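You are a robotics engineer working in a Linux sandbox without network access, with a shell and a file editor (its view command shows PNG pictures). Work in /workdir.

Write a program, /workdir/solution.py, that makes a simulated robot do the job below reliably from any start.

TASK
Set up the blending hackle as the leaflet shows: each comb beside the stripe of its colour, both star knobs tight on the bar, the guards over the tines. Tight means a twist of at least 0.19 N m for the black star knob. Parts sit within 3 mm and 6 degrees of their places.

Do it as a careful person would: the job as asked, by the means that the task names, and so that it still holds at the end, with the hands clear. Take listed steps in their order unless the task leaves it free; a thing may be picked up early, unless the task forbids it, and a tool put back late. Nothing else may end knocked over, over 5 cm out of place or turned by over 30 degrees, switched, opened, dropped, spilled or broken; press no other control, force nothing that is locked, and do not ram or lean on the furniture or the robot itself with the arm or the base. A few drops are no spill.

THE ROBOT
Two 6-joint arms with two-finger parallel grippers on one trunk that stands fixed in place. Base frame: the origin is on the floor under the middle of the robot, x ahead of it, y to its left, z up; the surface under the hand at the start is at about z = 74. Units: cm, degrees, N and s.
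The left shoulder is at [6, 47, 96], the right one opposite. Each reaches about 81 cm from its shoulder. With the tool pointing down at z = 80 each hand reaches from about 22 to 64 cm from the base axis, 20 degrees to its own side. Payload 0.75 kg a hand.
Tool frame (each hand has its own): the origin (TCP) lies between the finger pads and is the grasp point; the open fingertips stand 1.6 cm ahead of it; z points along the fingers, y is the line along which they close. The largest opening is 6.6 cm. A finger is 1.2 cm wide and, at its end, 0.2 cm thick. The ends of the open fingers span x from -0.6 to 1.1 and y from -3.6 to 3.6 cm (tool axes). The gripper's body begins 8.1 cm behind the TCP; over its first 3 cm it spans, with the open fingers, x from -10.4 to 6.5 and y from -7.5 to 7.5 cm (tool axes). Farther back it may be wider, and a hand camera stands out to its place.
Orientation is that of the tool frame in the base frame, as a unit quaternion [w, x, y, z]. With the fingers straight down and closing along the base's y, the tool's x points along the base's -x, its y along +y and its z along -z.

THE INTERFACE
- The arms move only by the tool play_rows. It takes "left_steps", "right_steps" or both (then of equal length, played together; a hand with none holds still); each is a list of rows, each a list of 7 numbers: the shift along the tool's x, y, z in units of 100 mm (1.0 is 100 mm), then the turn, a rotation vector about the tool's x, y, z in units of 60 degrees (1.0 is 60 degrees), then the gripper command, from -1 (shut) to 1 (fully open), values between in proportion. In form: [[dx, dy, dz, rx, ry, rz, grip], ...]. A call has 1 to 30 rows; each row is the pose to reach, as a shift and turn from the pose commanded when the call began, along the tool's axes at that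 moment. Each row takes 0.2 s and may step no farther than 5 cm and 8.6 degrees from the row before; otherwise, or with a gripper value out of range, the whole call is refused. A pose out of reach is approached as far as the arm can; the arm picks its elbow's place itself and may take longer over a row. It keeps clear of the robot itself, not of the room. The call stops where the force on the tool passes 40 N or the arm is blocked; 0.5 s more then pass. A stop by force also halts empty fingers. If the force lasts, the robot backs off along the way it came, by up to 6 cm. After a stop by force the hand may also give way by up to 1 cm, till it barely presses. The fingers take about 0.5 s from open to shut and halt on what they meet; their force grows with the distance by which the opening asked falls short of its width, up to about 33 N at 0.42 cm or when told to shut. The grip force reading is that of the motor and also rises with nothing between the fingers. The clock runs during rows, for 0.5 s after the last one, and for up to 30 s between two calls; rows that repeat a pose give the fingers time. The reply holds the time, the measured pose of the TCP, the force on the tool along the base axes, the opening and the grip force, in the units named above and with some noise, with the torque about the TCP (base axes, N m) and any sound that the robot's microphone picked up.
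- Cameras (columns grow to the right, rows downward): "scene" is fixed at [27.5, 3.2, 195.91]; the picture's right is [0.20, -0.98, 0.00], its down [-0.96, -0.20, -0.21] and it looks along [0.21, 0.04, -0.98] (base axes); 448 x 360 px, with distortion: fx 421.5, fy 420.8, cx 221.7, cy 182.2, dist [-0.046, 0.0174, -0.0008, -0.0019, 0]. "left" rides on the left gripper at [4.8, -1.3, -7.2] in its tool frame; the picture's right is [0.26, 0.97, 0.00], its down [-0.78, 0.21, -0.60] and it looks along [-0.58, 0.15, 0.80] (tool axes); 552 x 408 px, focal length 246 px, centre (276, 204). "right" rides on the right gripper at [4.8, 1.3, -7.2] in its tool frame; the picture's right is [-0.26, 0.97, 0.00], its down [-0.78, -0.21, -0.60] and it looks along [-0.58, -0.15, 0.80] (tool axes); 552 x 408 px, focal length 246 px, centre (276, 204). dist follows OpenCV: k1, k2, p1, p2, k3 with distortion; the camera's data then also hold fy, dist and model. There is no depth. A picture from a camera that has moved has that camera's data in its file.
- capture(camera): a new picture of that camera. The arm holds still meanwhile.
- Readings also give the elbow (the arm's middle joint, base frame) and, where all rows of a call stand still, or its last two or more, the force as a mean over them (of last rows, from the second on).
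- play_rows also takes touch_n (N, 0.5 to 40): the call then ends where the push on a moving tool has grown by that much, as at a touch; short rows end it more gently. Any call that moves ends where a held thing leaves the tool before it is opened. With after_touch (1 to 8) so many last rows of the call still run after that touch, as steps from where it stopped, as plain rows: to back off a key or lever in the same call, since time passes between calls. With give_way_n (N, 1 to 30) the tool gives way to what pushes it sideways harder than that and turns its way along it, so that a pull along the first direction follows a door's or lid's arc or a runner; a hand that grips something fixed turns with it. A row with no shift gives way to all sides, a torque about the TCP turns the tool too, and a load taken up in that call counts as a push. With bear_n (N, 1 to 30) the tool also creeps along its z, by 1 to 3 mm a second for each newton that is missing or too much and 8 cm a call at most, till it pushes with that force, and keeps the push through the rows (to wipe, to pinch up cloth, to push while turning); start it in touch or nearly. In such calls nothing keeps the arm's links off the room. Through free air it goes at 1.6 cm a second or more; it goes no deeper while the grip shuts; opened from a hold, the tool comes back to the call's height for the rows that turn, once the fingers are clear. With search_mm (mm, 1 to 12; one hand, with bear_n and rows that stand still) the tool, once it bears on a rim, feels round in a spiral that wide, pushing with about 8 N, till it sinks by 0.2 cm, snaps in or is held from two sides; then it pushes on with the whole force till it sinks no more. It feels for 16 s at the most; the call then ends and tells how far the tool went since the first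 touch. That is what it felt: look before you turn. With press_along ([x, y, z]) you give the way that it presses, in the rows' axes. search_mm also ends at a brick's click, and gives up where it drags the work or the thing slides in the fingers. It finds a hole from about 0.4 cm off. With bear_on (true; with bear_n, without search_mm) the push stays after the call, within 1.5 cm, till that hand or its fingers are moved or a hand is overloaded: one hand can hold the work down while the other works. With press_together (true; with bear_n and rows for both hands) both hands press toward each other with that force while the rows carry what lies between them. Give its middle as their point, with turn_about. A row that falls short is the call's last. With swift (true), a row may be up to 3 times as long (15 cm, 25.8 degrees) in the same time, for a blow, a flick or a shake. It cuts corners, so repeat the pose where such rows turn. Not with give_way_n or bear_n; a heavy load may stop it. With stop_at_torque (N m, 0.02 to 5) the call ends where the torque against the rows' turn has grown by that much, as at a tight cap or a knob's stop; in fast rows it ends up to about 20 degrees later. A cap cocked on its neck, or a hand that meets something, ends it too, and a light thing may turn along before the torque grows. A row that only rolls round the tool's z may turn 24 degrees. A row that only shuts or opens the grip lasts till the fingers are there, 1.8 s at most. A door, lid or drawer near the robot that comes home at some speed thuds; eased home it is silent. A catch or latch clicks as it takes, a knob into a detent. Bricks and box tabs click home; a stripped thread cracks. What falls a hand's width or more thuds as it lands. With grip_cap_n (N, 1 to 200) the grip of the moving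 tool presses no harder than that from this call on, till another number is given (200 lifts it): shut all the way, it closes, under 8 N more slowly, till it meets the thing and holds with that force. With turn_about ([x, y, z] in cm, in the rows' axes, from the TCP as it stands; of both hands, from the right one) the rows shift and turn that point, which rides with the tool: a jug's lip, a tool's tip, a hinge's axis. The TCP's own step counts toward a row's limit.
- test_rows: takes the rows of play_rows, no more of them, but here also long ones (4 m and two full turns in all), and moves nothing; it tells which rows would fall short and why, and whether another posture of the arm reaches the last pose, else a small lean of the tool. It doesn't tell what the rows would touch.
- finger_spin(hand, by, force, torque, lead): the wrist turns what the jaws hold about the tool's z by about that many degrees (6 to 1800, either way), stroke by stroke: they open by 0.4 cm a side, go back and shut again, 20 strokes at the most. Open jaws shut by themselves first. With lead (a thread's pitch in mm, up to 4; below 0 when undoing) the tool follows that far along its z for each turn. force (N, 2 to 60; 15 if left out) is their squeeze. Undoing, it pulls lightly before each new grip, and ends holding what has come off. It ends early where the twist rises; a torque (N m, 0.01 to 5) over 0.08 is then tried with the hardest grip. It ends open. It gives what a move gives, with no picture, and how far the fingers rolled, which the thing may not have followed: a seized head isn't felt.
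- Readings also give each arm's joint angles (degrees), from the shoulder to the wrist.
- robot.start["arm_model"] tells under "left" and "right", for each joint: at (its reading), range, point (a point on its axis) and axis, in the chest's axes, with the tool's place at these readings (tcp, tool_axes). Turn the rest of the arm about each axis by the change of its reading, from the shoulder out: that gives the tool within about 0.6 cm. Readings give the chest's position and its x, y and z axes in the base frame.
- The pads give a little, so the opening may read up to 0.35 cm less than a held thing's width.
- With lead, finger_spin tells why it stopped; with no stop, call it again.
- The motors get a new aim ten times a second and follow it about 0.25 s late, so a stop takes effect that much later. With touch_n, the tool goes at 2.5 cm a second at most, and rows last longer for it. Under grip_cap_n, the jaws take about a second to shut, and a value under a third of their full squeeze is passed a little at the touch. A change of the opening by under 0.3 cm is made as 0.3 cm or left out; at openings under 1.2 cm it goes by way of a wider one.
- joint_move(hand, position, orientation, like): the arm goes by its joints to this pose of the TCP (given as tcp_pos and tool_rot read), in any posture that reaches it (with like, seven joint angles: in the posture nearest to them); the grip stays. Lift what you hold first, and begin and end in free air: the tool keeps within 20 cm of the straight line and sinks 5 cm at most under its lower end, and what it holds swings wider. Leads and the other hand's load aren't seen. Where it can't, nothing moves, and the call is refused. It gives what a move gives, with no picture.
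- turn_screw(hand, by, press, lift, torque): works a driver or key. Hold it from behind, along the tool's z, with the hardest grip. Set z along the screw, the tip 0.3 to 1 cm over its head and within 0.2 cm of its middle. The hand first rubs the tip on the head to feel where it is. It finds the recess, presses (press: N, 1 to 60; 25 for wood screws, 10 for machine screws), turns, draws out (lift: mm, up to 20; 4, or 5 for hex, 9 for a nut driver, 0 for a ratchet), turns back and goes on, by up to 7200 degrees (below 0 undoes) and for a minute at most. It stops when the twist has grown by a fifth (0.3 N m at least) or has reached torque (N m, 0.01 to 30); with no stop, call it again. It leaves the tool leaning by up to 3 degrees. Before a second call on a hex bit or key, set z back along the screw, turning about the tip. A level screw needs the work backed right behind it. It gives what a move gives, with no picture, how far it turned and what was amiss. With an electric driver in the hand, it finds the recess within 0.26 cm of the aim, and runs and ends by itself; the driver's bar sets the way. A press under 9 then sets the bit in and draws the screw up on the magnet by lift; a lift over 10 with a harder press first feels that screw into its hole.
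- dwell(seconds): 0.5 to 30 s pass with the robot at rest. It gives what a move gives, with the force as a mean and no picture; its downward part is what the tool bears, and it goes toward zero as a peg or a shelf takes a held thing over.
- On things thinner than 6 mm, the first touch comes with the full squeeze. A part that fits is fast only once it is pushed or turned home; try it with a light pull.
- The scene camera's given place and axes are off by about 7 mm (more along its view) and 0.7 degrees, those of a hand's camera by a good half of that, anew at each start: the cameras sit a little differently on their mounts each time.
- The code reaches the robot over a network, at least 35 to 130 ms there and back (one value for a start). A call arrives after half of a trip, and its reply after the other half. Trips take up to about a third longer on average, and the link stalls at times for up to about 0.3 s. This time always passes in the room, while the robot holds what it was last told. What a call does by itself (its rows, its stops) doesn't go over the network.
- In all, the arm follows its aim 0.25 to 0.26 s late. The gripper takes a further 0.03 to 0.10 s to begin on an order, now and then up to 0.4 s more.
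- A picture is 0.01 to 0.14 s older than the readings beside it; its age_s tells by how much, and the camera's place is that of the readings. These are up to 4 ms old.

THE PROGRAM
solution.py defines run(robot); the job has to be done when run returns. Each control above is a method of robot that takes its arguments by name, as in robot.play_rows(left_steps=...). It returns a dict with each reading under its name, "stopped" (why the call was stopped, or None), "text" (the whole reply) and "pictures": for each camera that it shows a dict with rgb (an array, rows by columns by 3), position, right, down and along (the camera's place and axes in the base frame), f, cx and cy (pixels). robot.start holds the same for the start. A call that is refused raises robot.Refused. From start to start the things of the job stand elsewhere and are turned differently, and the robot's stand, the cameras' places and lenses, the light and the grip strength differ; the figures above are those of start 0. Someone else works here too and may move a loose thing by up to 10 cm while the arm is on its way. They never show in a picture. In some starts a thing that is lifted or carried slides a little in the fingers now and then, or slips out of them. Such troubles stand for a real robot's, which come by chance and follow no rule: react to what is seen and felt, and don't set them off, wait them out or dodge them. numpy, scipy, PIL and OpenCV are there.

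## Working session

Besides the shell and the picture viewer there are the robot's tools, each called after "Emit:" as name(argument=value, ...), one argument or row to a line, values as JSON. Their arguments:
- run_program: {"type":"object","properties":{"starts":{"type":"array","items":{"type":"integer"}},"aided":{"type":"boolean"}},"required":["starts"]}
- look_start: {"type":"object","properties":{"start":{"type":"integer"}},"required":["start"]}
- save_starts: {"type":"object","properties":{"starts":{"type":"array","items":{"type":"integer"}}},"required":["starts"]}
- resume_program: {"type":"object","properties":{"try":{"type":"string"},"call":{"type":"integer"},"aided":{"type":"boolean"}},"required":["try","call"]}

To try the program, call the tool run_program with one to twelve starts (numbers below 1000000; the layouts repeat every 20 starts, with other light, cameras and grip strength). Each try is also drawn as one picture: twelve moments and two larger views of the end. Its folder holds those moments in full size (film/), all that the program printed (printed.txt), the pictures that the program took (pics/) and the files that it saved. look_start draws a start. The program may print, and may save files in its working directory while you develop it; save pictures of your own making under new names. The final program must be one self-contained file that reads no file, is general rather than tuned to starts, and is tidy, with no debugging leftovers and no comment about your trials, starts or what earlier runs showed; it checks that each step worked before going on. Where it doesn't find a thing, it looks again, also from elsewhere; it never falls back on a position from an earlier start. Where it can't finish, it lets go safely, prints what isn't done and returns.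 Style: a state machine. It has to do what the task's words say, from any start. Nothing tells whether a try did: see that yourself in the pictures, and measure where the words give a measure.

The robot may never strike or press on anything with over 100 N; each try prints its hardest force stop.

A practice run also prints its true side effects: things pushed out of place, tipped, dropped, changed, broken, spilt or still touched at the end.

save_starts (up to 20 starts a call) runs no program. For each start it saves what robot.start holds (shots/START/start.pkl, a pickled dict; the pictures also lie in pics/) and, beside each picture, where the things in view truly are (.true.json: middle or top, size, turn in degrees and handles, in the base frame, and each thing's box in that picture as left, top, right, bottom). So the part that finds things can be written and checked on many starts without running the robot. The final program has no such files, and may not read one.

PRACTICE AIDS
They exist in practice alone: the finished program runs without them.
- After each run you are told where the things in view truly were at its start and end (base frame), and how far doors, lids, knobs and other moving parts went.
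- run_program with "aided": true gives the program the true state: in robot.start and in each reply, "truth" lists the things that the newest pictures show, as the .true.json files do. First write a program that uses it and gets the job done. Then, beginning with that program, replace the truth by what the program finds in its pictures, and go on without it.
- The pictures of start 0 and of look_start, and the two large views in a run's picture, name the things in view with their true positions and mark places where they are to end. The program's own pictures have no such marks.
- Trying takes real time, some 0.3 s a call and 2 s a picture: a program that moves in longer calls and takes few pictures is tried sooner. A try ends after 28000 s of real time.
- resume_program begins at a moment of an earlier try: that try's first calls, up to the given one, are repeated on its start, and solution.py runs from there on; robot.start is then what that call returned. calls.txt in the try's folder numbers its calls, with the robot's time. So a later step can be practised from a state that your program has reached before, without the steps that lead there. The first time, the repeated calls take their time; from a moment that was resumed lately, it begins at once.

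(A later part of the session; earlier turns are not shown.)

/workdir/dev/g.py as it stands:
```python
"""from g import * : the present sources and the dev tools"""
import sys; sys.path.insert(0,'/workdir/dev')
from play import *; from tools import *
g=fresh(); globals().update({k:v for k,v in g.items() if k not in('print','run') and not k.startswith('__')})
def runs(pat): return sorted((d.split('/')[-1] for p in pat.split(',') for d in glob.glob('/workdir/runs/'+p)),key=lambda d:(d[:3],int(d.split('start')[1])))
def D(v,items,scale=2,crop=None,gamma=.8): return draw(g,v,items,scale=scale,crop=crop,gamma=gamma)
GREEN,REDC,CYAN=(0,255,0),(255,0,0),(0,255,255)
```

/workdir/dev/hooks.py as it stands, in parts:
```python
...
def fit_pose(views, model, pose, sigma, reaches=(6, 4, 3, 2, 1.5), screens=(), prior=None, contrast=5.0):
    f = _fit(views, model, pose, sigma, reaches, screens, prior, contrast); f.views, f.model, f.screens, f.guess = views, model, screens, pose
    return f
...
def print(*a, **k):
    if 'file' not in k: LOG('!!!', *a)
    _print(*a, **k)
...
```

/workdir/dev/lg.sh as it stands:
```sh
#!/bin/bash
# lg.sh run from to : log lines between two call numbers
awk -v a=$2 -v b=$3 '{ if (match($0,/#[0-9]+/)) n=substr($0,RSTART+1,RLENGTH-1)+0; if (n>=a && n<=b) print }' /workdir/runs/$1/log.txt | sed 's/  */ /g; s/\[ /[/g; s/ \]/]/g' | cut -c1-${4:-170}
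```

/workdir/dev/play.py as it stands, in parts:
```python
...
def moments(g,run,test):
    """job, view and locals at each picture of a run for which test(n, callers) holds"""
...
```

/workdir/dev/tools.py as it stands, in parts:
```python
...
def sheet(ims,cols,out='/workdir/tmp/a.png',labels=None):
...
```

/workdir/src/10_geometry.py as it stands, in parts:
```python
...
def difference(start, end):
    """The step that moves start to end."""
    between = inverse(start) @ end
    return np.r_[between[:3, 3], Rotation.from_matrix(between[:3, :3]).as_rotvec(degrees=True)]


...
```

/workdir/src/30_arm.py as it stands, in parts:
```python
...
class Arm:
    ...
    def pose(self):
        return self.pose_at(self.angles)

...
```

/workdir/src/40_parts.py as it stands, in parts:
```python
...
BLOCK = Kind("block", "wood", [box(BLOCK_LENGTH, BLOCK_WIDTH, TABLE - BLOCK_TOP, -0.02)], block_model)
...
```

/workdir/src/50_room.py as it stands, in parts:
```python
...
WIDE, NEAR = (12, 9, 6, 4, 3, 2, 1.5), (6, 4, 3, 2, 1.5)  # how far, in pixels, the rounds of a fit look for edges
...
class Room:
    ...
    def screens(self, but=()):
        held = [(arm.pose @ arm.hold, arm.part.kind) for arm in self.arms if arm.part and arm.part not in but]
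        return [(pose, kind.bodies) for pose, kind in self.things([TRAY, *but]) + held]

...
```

View /workdir/start0/pics/000_scene.png

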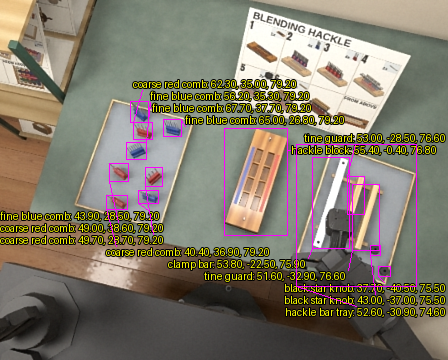

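```bash
cd /workdir && ./dev/lg.sh 022_start5 322 353 200; echo; ./dev/lg.sh 022_start9 270 297 200
```

```text
 #322 t458 r rows 5 tip [51.58 -1.76 78.09] miss [0.21 0.12 0.25] lean 26 w 3.67 F [3.7, 2.4, -4.8] 
=== CHOOSE #322 t458 real 392
=== BAR #322 t458 real 392
 #323 t463 r rows 13 tip [49.78 -13.42 79.28] miss [0.03 0.31 0.3] lean 22 w 3.98 F [-1.0, 0.3, 2.4] 
 #323 t463 l rows 19 tip [52.46 11.02 78.91] miss [-0.13 0.35 -0.06] lean 22 w 4.01 F [-0.2, 0.2, 4.0] 
 sight #324r share 0.84 n 149 bar [51.19 -1.71 74.83] yaw 84 tilt 1 off [-0.18 -0.02 -0.73 0.11 -0.49 0.21]
 sight #325l share 0.92 n 162 bar [51.08 -2.99 74.87] yaw 83 tilt 1 off [-1.46 -0.06 -0.69 -0.41 0.71 -0.18]
 #326 grip r 3.7 -> 3.67 0.0
 #326 grip l 3.7 -> 3.71 0.1
 #327 t466 r rows 7 tip [49.99 -12.23 74.19] miss [-0.02 0.01 0.2] lean 23 w 3.71 F [-7.5, -6.1, 6.0] 
 #327 t466 l rows 8 tip [52.33 7.74 74.21] miss [-0.01 0.21 0.22] lean 23 w 3.78 F [-13.7, 10.1, 8.1] 
 #328 grip r 0.0 -> 2.27 20.1
 #328 grip l 0.0 -> 2.27 19.7
 #329 t469 r rows 5 tip [50.02 -12.22 76.83] miss [0. -0.04 -0.35] lean 22 w 2.27 F [0.8, 0.6, -6.3] 
 #329 t469 l rows 5 tip [52.31 7.65 76.75] miss [-0.01 -0.04 -0.45] lean 23 w 2.27 F [16.4, -11.5, -6.8] 
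 see_held #330r share 0.77 n 142 bar moved [0.2 -0.11 0.17 0.11 0.19 -0.34]
 see_held #331l share 0.94 n 181 bar moved [0.26 0.01 0.27 0.27 -0.53 -0.09]
 #332 t472 l rows 12 tip [41.1 9.12 88.3] miss [-0.56 -0.71 0.17] lean 23 w 2.27 F [6.1, -7.1, -4.3] 
 #332 t472 r rows 12 tip [38.75 -10.82 88.31] miss [-0.41 0.43 0.07] lean 23 w 2.27 F [8.2, 9.7, -2.2] 
 see_held #333l share 0.84 n 161 bar moved [0.24 -0.04 0.22 -0.47 -0.68 0.13]
 see_block #333l share 1.00 n 112 [40.45 -0.6 77.6] yaw -97 tilt 0 surprise 0 resid [0.08 -0.03 -0.06 1.02 0.1 -0.05]
 see_held #334r share 0.77 n 141 bar moved [0.22 -0.16 0.09 0.95 0.58 -0.49]
 see_block #334r share 0.91 n 107 [40.44 -0.58 77.6] yaw -97 tilt 0 surprise 1 resid [-0.1 -0.04 -0.02 1.95 0.45 0.06]
 aim #334r MISS [-0.52 -0.7 10.37] [-0.42 0.4 10.3]
 #335 t475 l rows 8 tip [41.4 9.28 81.38] miss [-0.24 -0.54 0.35] lean 23 w 2.27 F [0.5, -6.0, 2.4] 
 #335 t475 r rows 8 tip [38.9 -10.69 81.52] miss [-0.25 0.57 0.41] lean 23 w 2.27 F [1.1, 5.4, 2.8] 
 see_held #336l share 0.91 n 189 bar moved [0.25 -0.15 0.28 -0.9 -0.46 0.78]
 see_block #336l share 0.98 n 92 [40.44 -0.58 77.6] yaw -97 tilt 0 surprise 0 resid [0.01 0.01 0.06 0.3 -0.31 0.14]
 see_held #337r share 0.75 n 138 bar moved [0.23 -0.19 -0.02 0.73 1.37 -0.67]
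 see_block #337r share 0.95 n 110 [40.44 -0.58 77.6] yaw -97 tilt 0 surprise 0 resid [-0.01 -0.02 0.04 0.24 0.27 0.07]
 aim #337r MISS [-0.23 -0.55 3.45] [-0.25 0.53 3.5]
 #338 t476 l rows 4 tip [41.21 9.31 80.37] miss [-0.43 -0.53 0.05] lean 23 w 2.27 F [-5.6, -4.4, 1.8] 
 #338 t476 r rows 4 tip [38.79 -10.66 80.46] miss [-0.35 0.58 0.05] lean 24 w 2.27 F [1.1, 7.7, 3.3] 
 see_held #339l share 0.81 n 135 bar moved [0.25 -0.14 0.33 -1.16 -0.18 0.77]
 see_block #339l share 0.98 n 93 [40.44 -0.58 77.6] yaw -97 tilt 0 surprise 0 resid [-0.01 -0. -0.05 -0.28 0.47 -0.11]
 see_held #340r share 0.67 n 89 bar moved [0.29 -0.23 -0.1 0.54 1.58 -0.9]
 see_block #340r share 0.90 n 102 [40.44 -0.57 77.6] yaw -97 tilt 0 surprise 0 resid [-0.03 -0.01 -0.03 0.1 0.17 0.09]
 aim #340r MISS [-0.43 -0.56 2.43] [-0.36 0.59 2.5]
 #341 t478 l rows 3 tip [41.1 9.22 80.34] miss [-0.55 -0.64 -0.] lean 23 w 2.27 F [-6.2, -6.8, -0.1] 
 #341 t478 r rows 3 tip [38.8 -10.76 80.34] miss [-0.35 0.52 -0.04] lean 24 w 2.27 F [1.0, 12.1, 0.5] 
 see_held #342l share 0.87 n 135 bar moved [0.24 -0.15 0.3 -1.26 -0.34 0.84]
 see_block #342l share 0.97 n 90 [40.44 -0.58 77.6] yaw -97 tilt 0 surprise 0 resid [0.02 -0.01 -0.03 -0.18 0.4 -0.08]
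 see_held #343r share 0.69 n 93 bar moved [0.29 -0.27 -0.12 0.64 1.73 -1.12]
 see_block #343r share 0.91 n 102 [40.45 -0.57 77.6] yaw -97 tilt 0 surprise 0 resid [-0.03 0.02 0. -0.23 0.31 0.13]
 aim #343r MISS [-0.53 -0.62 2.39] [-0.38 0.52 2.37]
 #344 t480 l rows 3 tip [41.19 9.19 80.38] miss [-0.44 -0.65 0.03] lean 23 w 2.29 F [-7.9, -8.8, 0.5] 
 #344 t480 r rows 3 tip [38.97 -10.91 80.58] miss [-0.2 0.39 0.2] lean 24 w 2.27 F [-1.8, 11.1, 0.8] 
 see_held #345l share 0.86 n 179 bar moved [0.22 -0.31 0.39 -1.25 0.28 1.64]
 see_block #345l share 0.96 n 88 [40.45 -0.57 77.6] yaw -97 tilt 0 surprise 0 resid [-0. -0.01 -0.01 -0.31 0.31 -0.14]
 see_held #346r share 0.76 n 133 bar moved [0.31 -0.34 -0.11 0.77 2.02 -1.56]
 see_block #346r share 0.90 n 102 [40.45 -0.58 77.6] yaw -97 tilt 0 surprise 0 resid [0.01 -0.02 0.01 0.09 0.19 0.05]
 aim #346r MISS [-0.45 -0.71 2.41] [-0.18 0.44 2.64]
 #347 t481 l rows 3 tip [41.46 9.73 80.37] miss [-0.19 -0.17 -0.] lean 22 w 2.38 F [-8.9, -7.2, 0.6] 
 #347 t481 r rows 3 tip [39.19 -11.03 80.59] miss [0.04 0.32 0.25] lean 24 w 2.32 F [6.1, 17.1, -4.0] 
 see_held #348l share 0.90 n 181 bar moved [0. 0. 0. 0. 0. 0.]
 see_block #348l share 0.93 n 83 [40.44 -0.58 77.6] yaw -97 tilt 0 surprise 0 resid [0.01 -0.02 0.01 -0.21 0.04 -0.1]
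 see_held #349r share 0.74 n 139 bar moved [0.56 -0.3 -0.2 0.87 2.26 -1.33]
 see_block #349r share 0.82 n 88 [40.41 -0.55 77.6] yaw -97 tilt 0 surprise 3 resid [-0.1 -0.12 -0.02 -0.04 0.22 0.19]
 aim #349r MISS [-0.22 -0.68 2.39] [0.18 0.41 2.66]
 #350 t483 l rows 3 tip [41.65 10.4 80.48] miss [-0.03 -0.01 0.09] lean 21 w 2.3 F [-1.5, -13.9, -6.5] 
 #350 t483 r rows 3 tip [39.1 -11.47 80.48] miss [0.07 -0.02 0.14] lean 24 w 2.29 F [6.5, 18.1, -4.2] 
 #351 t485 l rows 8 tip [42.3 11.27 78.21] miss [0.62 0.86 0.42] lean 20 w 2.02 F [-3.9, -5.2, 12.1] push [6.57 -10.2 -10.34] twist 0.09
 #351 t485 r rows 8 tip [39.53 -12.03 78.29] miss [0.5 -0.57 0.55] lean 24 w 2.05 F [-2.4, 6.0, 13.2] push [6.02 9.62 -9.23] twist 0.07
 see_block #352l share 0.74 n 89 [40.43 -0.54 77.6] yaw -97 tilt 0 surprise 7 resid [-0.03 -0.04 -0.16 -1.48 1.07 -0.73]
 see_block #353r share 0.00 n 0 NONE
 aim #353r MISS None
!!! bar: the block is not where it was
=== RECOVER #353 t485 real 430
real time 430

 #270 t446 r rows 5 tip [46.22 0.89 78.12] miss [0.11 0.02 0.17] lean 28 w 3.65 F [5.3, 3.4, -3.8] 
=== CHOOSE #270 t446 real 360
=== BAR #270 t446 real 360
 #271 t450 r rows 13 tip [50.68 -10.56 78.74] miss [0.08 -0.03 0.23] lean 22 w 4.06 F [0.7, -1.9, 3.7] 
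 #271 t450 l rows 16 tip [41.41 12.23 78.7] miss [-0.04 -0.03 0.18] lean 22 w 3.99 F [1.0, -1.0, 3.5] 
 sight #272r share 0.96 n 172 bar [46.06 0.7 74.99] yaw 111 tilt 1 off [-0.16 0.03 -0.11 -1.41 -0.23 -1.02]
 sight #273l share 0.93 n 166 bar [46.34 0.31 74.9] yaw 111 tilt 1 off [-0.63 -0.09 -0.19 0.48 0.75 -1.06]
 #274 grip r 3.7 -> 3.65 0.1
 #274 grip l 3.7 -> 3.69 0.1
 #275 t453 r rows 7 tip [49.82 -9.09 74.21] miss [-0.03 0.11 0.01] lean 22 w 3.65 F [-8.1, -5.5, 2.7] 
 #275 t453 l rows 7 tip [42.53 10.34 74.18] miss [-0.05 0.14 0.17] lean 23 w 3.67 F [-6.9, 5.8, 8.8] 
 #276 grip r 0.0 -> 2.25 33.2
 #276 grip l 0.0 -> 2.25 32.5
 #277 t456 r rows 5 tip [49.69 -9.12 76.76] miss [-0.15 -0.03 -0.43] lean 22 w 2.25 F [2.3, 1.6, -6.6] 
 #277 t456 l rows 5 tip [42.42 10.34 76.74] miss [-0.26 -0.05 -0.43] lean 23 w 2.25 F [5.9, -4.7, -7.6] 
 see_held #278r share 0.81 n 157 bar moved [0.15 -0.16 -0.1 -2.75 -0.33 -0.5]
 see_held #279l share 0.90 n 189 bar moved [0.12 0.1 0.17 -0.1 -0.46 -0.59]
 #280 t460 l rows 12 tip [31.96 6.85 88.03] miss [-0.11 -0. -0.12] lean 22 w 2.25 F [6.1, -8.1, -2.1] 
 #280 t460 r rows 12 tip [39.74 -12.66 88.5] miss [-0.1 0.26 0.07] lean 22 w 2.25 F [10.8, 8.5, -3.2] 
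 see_held #281l share 0.85 n 173 bar moved [-0.05 0. 0.39 1.39 1.3 -0.29]
 see_block #281l share 0.98 n 145 [36. -2.99 77.6] yaw -68 tilt 0 surprise 0 resid [-0.01 -0.01 0. 0.31 -0.22 -0.03]
 see_held #282r share 0.86 n 165 bar moved [0.1 -0.12 -0.2 -2.63 0.58 -0.39]
 see_block #282r share 0.96 n 130 [35.99 -3.01 77.6] yaw -68 tilt 0 surprise 0 resid [-0. -0.01 -0.03 0.39 -0.02 -0.08]
 aim #282r MISS [-0.02 -0.22 10.] [-0.03 0.23 10.42]
 #283 t462 l rows 7 tip [31.99 7.09 81.16] miss [0.01 0.05 0.03] lean 21 w 2.25 F [0.7, -3.3, 0.5] 
 #283 t462 r rows 8 tip [39.67 -12.4 81.76] miss [-0.14 0.48 0.55] lean 24 w 2.25 F [1.5, 3.3, 4.8] 
 see_held #284l share 0.90 n 185 bar moved [0.04 -0. 0.82 1.32 3.17 -0.12]
 see_block #284l share 0.95 n 98 [35.99 -3.01 77.6] yaw -68 tilt 0 surprise 0 resid [0.01 0. 0.02 -0.18 -0.17 -0.08]
 see_held #285r share 0.91 n 175 bar moved [0.01 -0.15 -0.46 -2.31 2.69 -0.72]
 see_block #285r share 0.91 n 88 [35.97 -3. 77.6] yaw -68 tilt 0 surprise 1 resid [-0.05 -0.04 0.03 0.65 0.37 -0.08]
 aim #285r MISS [-0.06 0.11 3.2] [-0.05 0.31 3.79]
 #286 t464 l rows 3 tip [31.93 6.98 80.25] miss [-0.12 0. -0.1] lean 19 w 2.25 F [-3.9, 3.8, -0.3] 
 #286 t464 r rows 5 tip [39.6 -12.6 80.39] miss [-0.16 0.14 0.01] lean 25 w 2.25 F [1.2, 2.6, 4.6] 
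 see_held #287l share 0.87 n 178 bar moved [0.04 0.01 0.9 1.92 3.64 -0.23]
 see_block #287l share 0.94 n 87 [35.98 -3. 77.6] yaw -68 tilt 0 surprise 0 resid [0.01 0.01 -0.02 -0.22 -0.08 -0.04]
 see_held #288r share 0.89 n 181 bar moved [0.02 -0.16 -0.42 -1.94 2.44 -0.78]
 see_block #288r share 0.76 n 78 [35.97 -3. 77.6] yaw -68 tilt 0 surprise 0 resid [-0.01 0. -0.03 0.4 0.01 -0.07]
 aim #288r MISS [-0.11 -0.01 2.31] [-0.21 0.15 2.41]
 #289 t466 l rows 2 tip [31.95 6.93 80.35] miss [-0.09 -0.06 0.01] lean 19 w 2.25 F [-4.6, 4.2, 0.1] 
 #289 t466 r rows 2 tip [39.69 -12.66 80.31] miss [-0.11 0.1 -0.08] lean 25 w 2.25 F [8.8, 7.3, -4.0] 
 see_held #290l share 0.88 n 181 bar moved [0.05 0.01 0.88 1.82 3.51 -0.2]
 see_block #290l share 0.84 n 81 [35.97 -3.01 77.6] yaw -68 tilt 0 surprise 0 resid [0. -0. -0.02 -0.24 -0.06 -0.01]
 see_held #291r share 0.88 n 179 bar moved [0.01 -0.17 -0.35 -1.87 2.09 -0.85]
 see_block #291r share 0.83 n 85 [35.96 -3.01 77.6] yaw -68 tilt 0 surprise 0 resid [-0. -0.01 -0.03 0.22 0.02 -0.02]
 aim #291r MISS [-0.06 -0.05 2.42] [-0.1 0.11 2.33]
 #292 t468 l rows 1 tip [32.06 6.92 80.41] miss [0.05 -0.06 0.07] lean 19 w 2.25 F [-3.4, 2.9, 0.4] 
 #292 t468 r rows 2 tip [39.76 -12.69 80.36] miss [-0.03 0.08 -0.02] lean 25 w 2.25 F [6.0, 7.9, -3.8] 
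 see_held #293l share 0.86 n 176 bar moved [0.04 0. 0.88 1.68 3.51 -0.18]
 see_block #293l share 0.88 n 87 [35.97 -3.01 77.6] yaw -68 tilt 0 surprise 1 resid [0. 0.05 -0.09 0.14 0.42 0.33]
 see_held #294r share 0.88 n 180 bar moved [0.01 -0.17 -0.32 -1.52 1.91 -0.86]
 see_block #294r share 0.83 n 85 [35.96 -3.01 77.6] yaw -68 tilt 0 surprise 0 resid [-0.01 -0.04 0.01 0.29 0.2 0.08]
 aim #294r MISS [0.05 -0.06 2.45] [-0.02 0.09 2.37]
 #295 t470 l rows 8 tip [32.12 6.84 78.03] miss [0.11 -0.15 0.27] lean 18 w 2.25 F [-0.1, -0.6, 2.5] push [2.64 -4.3 -5.9] twist 0.00
 #295 t470 r rows 8 tip [39.77 -12.76 77.95] miss [-0.01 0.02 0.16] lean 24 w 2.25 F [0.7, 2.2, 7.2] push [0.85 0.75 -0.44] twist 0.02
 see_block #296l share 0.95 n 72 [35.97 -3.01 77.6] yaw -68 tilt 0 surprise 0 resid [-0. 0.01 -0.02 -0.68 0.16 -0.25]
 see_block #297r share 0.50 n 35 NONE
 aim #297r MISS None
!!! bar: the block is not where it was
=== RECOVER #297 t470 real 389
real time 389
```

```bash
cd /workdir && cat > tmp/c.py <<'E'
import sys; sys.path.insert(0,'/workdir/dev')
from g import *
ims=[];lab=[]
for run,ns in (('022_start5',range(348,354)),('022_start9',range(294,298))):
    for j,v,L in moments(g,run,lambda n,c:n in ns):
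        sc=j.screens([BLOCK])
        f=fit_pose([v],block_model,j.block,[1,1,.5,2,2,3],NEAR,sc)
        print(run,v.n,v.arm.name,f.share,f.count,difference(j.block,f.pose))
        ims.append(D(v,[(f.pose,block_model,GREEN,sc),(v.arm.pose@v.arm.hold,bar_model,REDC)],1.3)); lab.append(f'{run[-6:]} {v.n} {f.share:.2f}')
sheet(ims[-6:],2,labels=lab[-6:])
E
python tmp/c.py
```

```text
022_start5 348 left 0.9325842696629213 83 [ 0.02 -0.03  0.01 -0.22  0.04 -0.11]
022_start5 349 right 0.822429906542056 88 [-0.14 -0.17 -0.02 -0.05  0.23  0.23]
022_start5 352 left 0.7226890756302521 86 [ 0.02 -0.05 -0.12 -1.15  0.5  -0.64]
022_start5 353 right 0.6880733944954128 75 [-0.    0.13 -0.01 -0.95  0.02  0.07]
022_start9 294 right 0.8252427184466019 85 [-0.01 -0.06  0.01  0.29  0.21  0.11]
022_start9 296 left 0.9473684210526315 72 [ 0.    0.01 -0.02 -0.69  0.16 -0.26]
022_start9 297 right 0.6455696202531646 51 [-0.03  0.05 -0.03  0.02 -0.1  -0.35]
```

View /workdir/tmp/a.png

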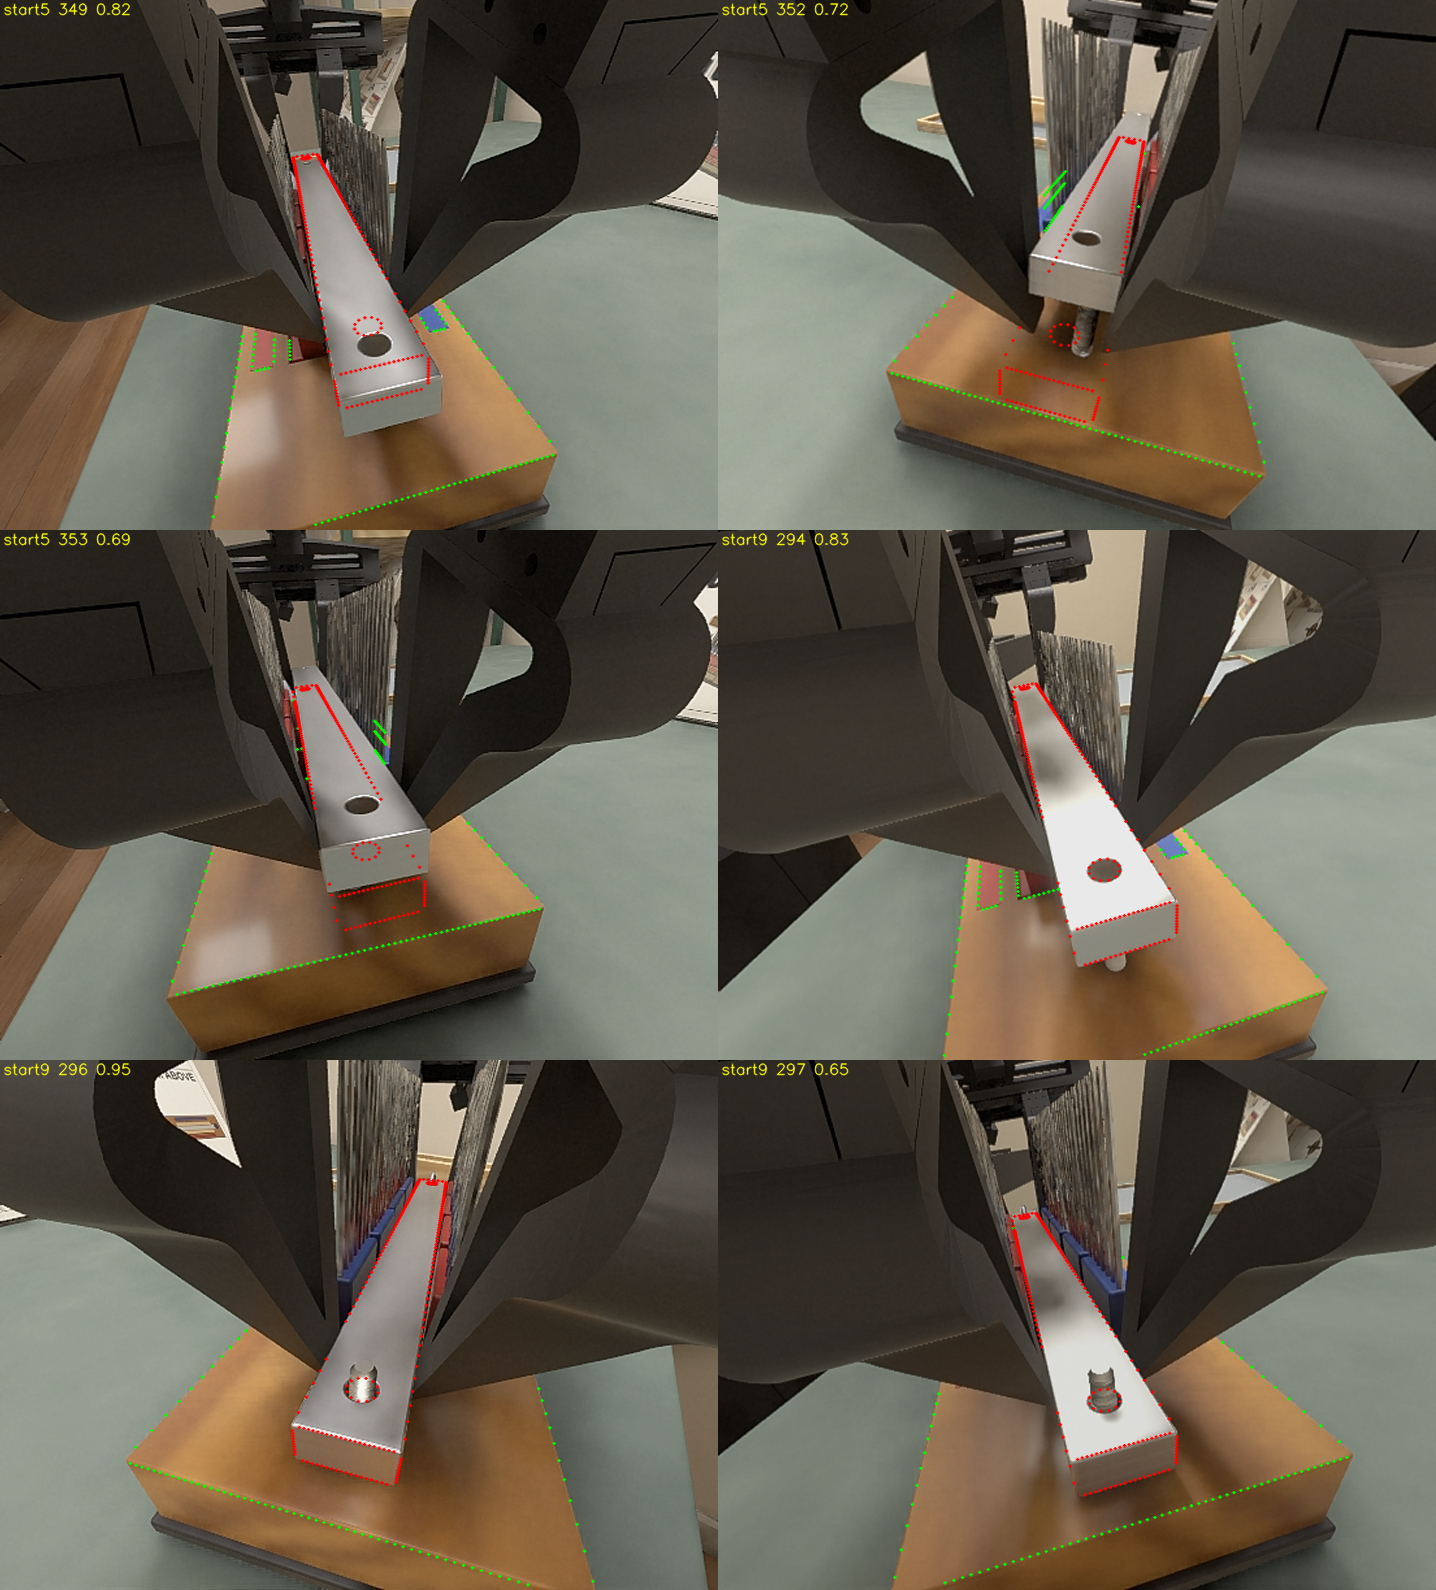

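```bash
cd /workdir && ./dev/lg.sh 022_start5 122 131 200; echo; ./dev/lg.sh 022_start0 208 242 200 | grep -v "see_tray\|rows" | head -60; cat > tmp/c.py <<'E'
import sys; sys.path.insert(0,'/workdir/dev')
from g import *
ims=[];lab=[]
for run,ns in (('022_start5',(124,129,131)),('022_start0',(216,239,242))):
    for j,v,L in moments(g,run,lambda n,c:n in ns):
        a=v.arm
        it=[(a.pose@a.hold,a.part.kind.model,GREEN,j.screens([a.part]))] if a.part else []
        ims.append(D(v,it,2,(290,150,260,260))); lab.append(f'{run[-6:]} {v.n}')
sheet(ims[-6:],3,labels=lab[-6:])
E
python tmp/c.py
```

```text
 see_block #122l share 0.96 n 427 [40.42 -0.61 77.6] yaw -97 tilt 0 surprise 0 resid [-0.01 0.02 -0.02 0.05 -0.12 -0.02]
 sits #122l share 0.97 n 30 CONFIRM blue comb True [-0.02 -0.01 0.02 -0.04 0.05 -0.04]
=== CHOOSE #122 t190 real 166
=== COMB #122 t190 real 166
 #123 t194 l rows 19 tip [58.53 41.73 85.49] miss [0.17 -0.06 0.03] lean 6 w 4.03 F [2.1, -0.1, 3.5] 
 sight #124l share 0.95 n 57 blue comb [58.76 42.17 81.12] yaw 17 tilt 2 off [0.02 0.26 0.13 -0.74 1.22 0.89]
 #125 grip l 1.6 -> 1.55 0.0
 #126 t197 l rows 6 tip [58.8 42.1 81.16] miss [0.04 -0.08 0.03] lean 5 w 1.55 F [2.6, -1.0, 3.0] 
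 #127 grip l 0.0 -> 0.14 20.0
 #128 t200 l rows 5 tip [58.64 42.14 83.81] miss [-0.15 0.02 -0.31] lean 5 w 0.14 F [3.8, -0.2, -5.4] 
 see_held #129l share 0.85 n 62 blue comb moved [-0.03 -0.01 -0.28 -0.1 0.06 1.45]
 #130 t207 l rows 29 tip [42.52 1.55 94.71] miss [0.14 0.16 -0.17] lean 9 w 0.14 F [-12.0, 14.8, -5.0] 
 see_held #131l share 0.35 n 27 blue comb moved [-0.03 -0.01 -0.28 -0.1 0.06 1.45]
 aim #131l MISS None
!!! comb: the blue comb is not seen in the fingers
=== RECOVER #131 t207 real 179

 see_held #208l share 0.71 n 50 red comb moved [0. 0. 0. 0. 0. 0.]
 see_block #208l share 0.95 n 206 [39.41 0.7 77.6] yaw -95 tilt 0 surprise 1 resid [0.02 -0.02 -0.08 0.48 -0.51 -0.01]
 aim #208l MISS [0.03 -0.17 1.11]
 see_held #210l share 0.67 n 47 red comb moved [0. 0.01 -0.07 0.07 -0.06 -0.43]
 see_block #210l share 0.94 n 203 [39.41 0.7 77.6] yaw -95 tilt 0 surprise 1 resid [0.01 0. -0.07 0.73 -0.44 -0.01]
 aim #210l MISS [0.08 0.01 1.26]
 see_block #212l share 0.93 n 211 [39.41 0.71 77.6] yaw -95 tilt 0 surprise 0 resid [-0.02 -0. -0. 0.46 -0.21 -0.01]
 aim #212l MISS [0.03 -0.06 -0.18]
 #213 grip l 1.6 -> 1.58 0.1
 see_block #216l share 0.94 n 245 [39.42 0.72 77.6] yaw -95 tilt 0 surprise 0 resid [-0.02 0.01 -0.07 0.09 -0.22 -0.02]
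 sits #216l share 0.33 n 1 CONFIRM red comb False [0. -0. 0. -0. -0.01 -0.]
!!! comb: the red comb does not sit in its place
=== RECOVER #216 t342 real 286
=== SURVEY #216 t342 real 286
 see_block #222l share 0.99 n 103 [39.45 0.73 77.6] yaw -95 tilt 0 surprise 1 resid [-0.04 -0.03 0.01 -0.04 -0.01 0.26]
 see_block #223r share 0.90 n 159 [39.47 0.72 77.6] yaw -95 tilt 0 surprise 0 resid [0.01 -0. 0.06 0.14 0.08 0.11]
 see_block #225l share 0.99 n 141 [39.44 0.73 77.6] yaw -95 tilt 0 surprise 0 resid [-0. -0.02 0.05 -0.18 -0.05 0.15]
 see_block #226r share 0.93 n 182 [39.45 0.75 77.6] yaw -95 tilt 0 surprise 0 resid [-0.06 -0.05 -0.04 -0.34 0.2 0.09]
 see_block #228l share 1.00 n 289 [39.44 0.74 77.6] yaw -95 tilt 0 surprise 0 resid [0.02 -0.02 -0.04 0.39 -0.08 0.03]
 see_block #231r share 0.95 n 344 [39.43 0.75 77.6] yaw -95 tilt 0 surprise 0 resid [-0.03 -0.01 -0.08 0.13 0.29 -0.05]
 spot share 0.00 n 0 blue comb edge 32.1 
 [32.62 -66. 81.3] yaw 130 tilt 0 0.00 0
 [32.62 57.8 81.3] yaw 40 tilt 0 0.00 0
 [78.03 -66. 81.3] yaw 40 tilt 0 0.00 0
 [78.03 57.8 81.3] yaw 130 tilt 0 0.00 0
 [35.43 -66. 81.3] yaw 90 tilt 0 0.00 0
 [35.83 57.8 81.3] yaw 90 tilt 0 0.00 0
 -> 0
 spot share 0.00 n 0 red comb edge 32.1 
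 [63. 33.91 81.14] yaw 85 tilt 0 1.00 32
 [50.19 27.77 81.2] yaw 143 tilt 1 0.97 32
 [32.62 -66. 81.3] yaw 130 tilt 0 0.00 0
 [31.62 58.26 81.26] yaw 90 tilt 0 0.00 9
 [78.03 -66. 81.3] yaw 40 tilt 0 0.00 0
 [78.03 57.8 81.3] yaw 130 tilt 0 0.00 0
 -> 2
 spot share 0.43 n 32 bar edge 32.1 
 [52.26 -23.09 76.22] yaw 171 tilt 2 0.86 128
 [53.29 -23.11 76.26] yaw 171 tilt 2 1.00 141
 [54.79 -23.35 75.97] yaw 172 tilt 3 0.84 124
 [50.64 -22.83 76.2] yaw 172 tilt 2 0.80 124
 [67.72 -63.47 75.91] yaw 0 tilt 1 0.43 32
 -> 1
 spot share 0.00 n 25 guard edge 32.1 
 [50.93 -33.62 77.62] yaw 171 tilt 0 0.96 115
 [52.42 -29.2 77.62] yaw 172 tilt 1 0.99 115
 [44.15 -32.62 77.88] yaw 171 tilt 1 0.78 62
 [57.13 -34.53 77.72] yaw 171 tilt 1 0.74 49
 [69.13 -65.66 77.92] yaw -1 tilt 0 0.00 25
 [59.53 -30.32 77.87] yaw 172 tilt 1 0.69 60
 -> 2
 spot share 0.67 n 16 knob edge 32.1 
 [42.28 -37.56 76.4] yaw -25 tilt 0 1.00 44
 [37.1 -41.11 76.67] yaw -25 tilt 1 0.98 42
 [41.81 -32.87 76.29] yaw 13 tilt 0 0.67 16
 -> 2
=== CHOOSE #232 t365 real 306
=== COMB #232 t365 real 306
 sight #235l share 0.93 n 54 red comb [50.2 27.79 81.18] yaw 144 tilt 1 off [0.01 -0.02 -0.03 0.13 -0.4 1.25]
 #236 grip l 1.6 -> 1.58 0.1
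```

View /workdir/tmp/a.png

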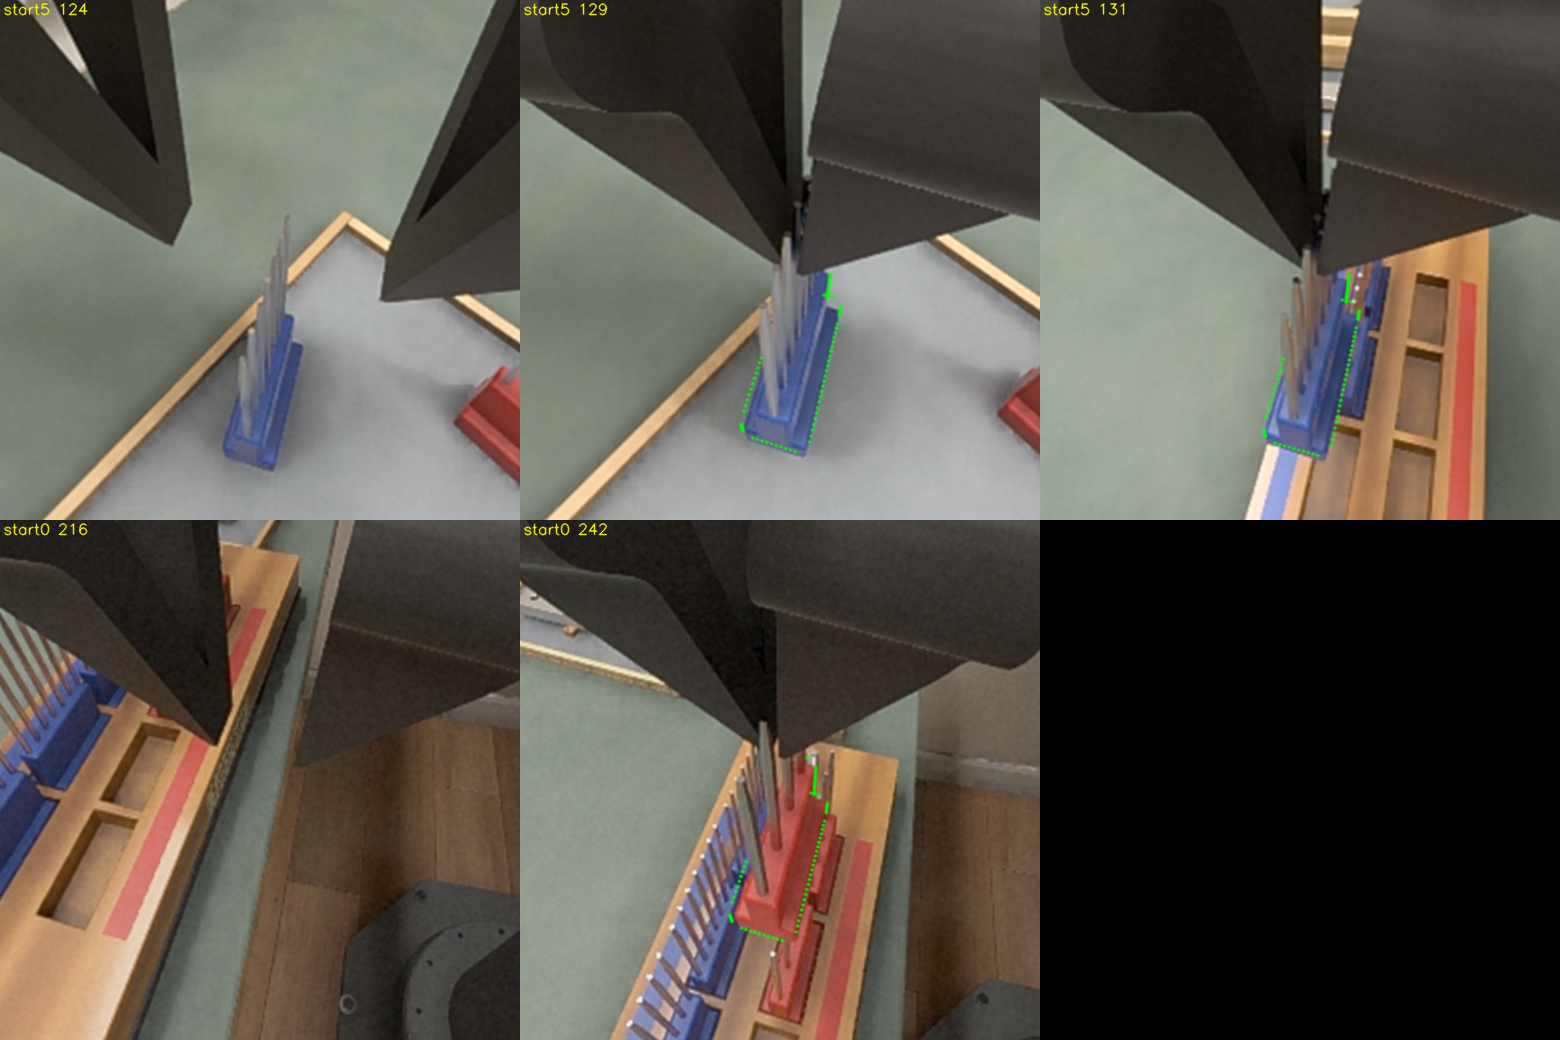

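```bash
cd /workdir && cp -r src src_v2 && cat dev/fits.py dev/spots.py && grep -h "grip . 0.0 ->" runs/02[12]*/log.txt | awk '{print $6}' | sort -n | uniq -c | awk '{printf "%s:%s ", $2,$1}'; cat > tmp/c.py <<'E'
import sys; sys.path.insert(0,'/workdir/dev')
from g import *
ims=[];lab=[]
for run,ns in (('022_start5',(324,325,330)),('022_start1',(300,600,))):
    for j,v,L in moments(g,run,lambda n,c:n in ns or (n+1 in ns or n+2 in ns or n+3 in ns) and 'tighten' in c):
        ims.append(D(v,[(j.block,block_model,GREEN,j.screens([BLOCK]))],1)); lab.append(f'{run[-6:]} {v.n}')
sheet(ims[-6:],3,labels=lab[-6:])
E
python tmp/c.py
```

```text
"""fits.py name 'run:upto,run:upto' [scale crop cols] [ns]: replays and draws the fits made in a watched method"""
import sys; sys.path.insert(0,'/workdir/dev')
from play import *; from tools import *
def collect(name,runs,ns=None):
    out=[]
    for r in runs.split(','):
        run,*up=r.split(':'); cache=f'/workdir/tmp/fits_{run}.pkl'
        g=replay(run,int(up[0]) if up else None)
        out+=[(g,run,v,f) for n,v,f in g['FITS'] if n in name.split(',') and (not ns or v.n in ns)]
    return out
if __name__=='__main__':
    a=sys.argv; scale,crop,cols=(int(x) for x in a[3:6]); ns=eval(a[6]) if len(a)>6 else None
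    F=collect(a[1],a[2],ns)
    sheet([draw(g,v,[(f.pose,f.model,(0,255,0),f.screens)],scale=scale,crop=crop or None,gamma=.8) for g,run,v,f in F],cols,labels=['%s #%d %.2f'%(run.split('start')[1],v.n,f.share) for g,run,v,f in F])
import sys; sys.path.insert(0,'/workdir/dev')
from play import *; from tools import *
import time
g=fresh(); globals().update({k:v for k,v in g.items() if k not in('print','run')})
NAMES={'blue comb':'blue','red comb':'red','bar':'clamp','knob':'knob','guard':'guard'}
def evaluate(run,kinds,k=0,verbose=True):
    s=int(run.split('start')[1]); j,V=survey_views(g,run,k); T=truth(s)
    for v in V: v.hide(j.screens())
    out=[]
    for kind in (BLUE_COMB, RED_COMB, BAR, GUARD, KNOB):
        t0=time.time(); n=len(g['FITS']); parts=j.spot(kind,V); j.loose+=parts
        for v in V: v.hide([(p.pose,kind.bodies) for p in parts])
        C=np.array([t['centre'] for t in T if NAMES[kind.name] in t['name'] and 'tray' not in t['name']]).reshape(-1,3); used=set(); errs=[]
        for p in parts:
            c=apply(p.pose,(kind.skin.max(0)+kind.skin.min(0))/2); d=np.linalg.norm(C[:,:2]-c[:2],axis=1) if len(C) else np.array([99])
            if d.min()<2: used.add(d.argmin()); errs.append(d.min())
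            else: out.append('PHANTOM %s %s'%(kind.name,c.round(0)))
            if tilt_of(p.pose)>10: out.append('tilt %s %.0f'%(kind.name,tilt_of(p.pose)))
        out+=['MISSED %s %s'%(kind.name,C[i]) for i in range(len(C)) if i not in used]
        if kind is KNOB: out.append(str([l.split()[-2:] for l in open('/workdir/tmp/log.txt').read().split('spot')[-1].split('\n')[1:-2]]).replace("'",''))
        out.append('%s %.1f/%.0fs'%(kind.name[:3],max(errs+[0]),time.time()-t0))
    print(run,'edge %.1f'%j.edge,'; '.join(out),flush=True); return j,V
if __name__=='__main__':
    for pat in sys.argv[1].split(','):
        for d in sorted(glob.glob('/workdir/runs/'+pat),key=lambda d:int(d.split('start')[1])): evaluate(d.split('/')[-1],sys.argv[2:])
0.08:1 0.12:7 0.13:10 0.14:11 0.16:11 0.18:9 0.2:4 0.26:1 0.52:7 0.53:2 0.54:2 0.56:1 0.58:2 0.6:1 0.61:1 0.64:3 0.68:2 0.74:1 0.78:2 1.51:2 2.25:4 2.26:3 2.27:3 2.44:3 2.47:23 2.5:9 2.52:31 
```

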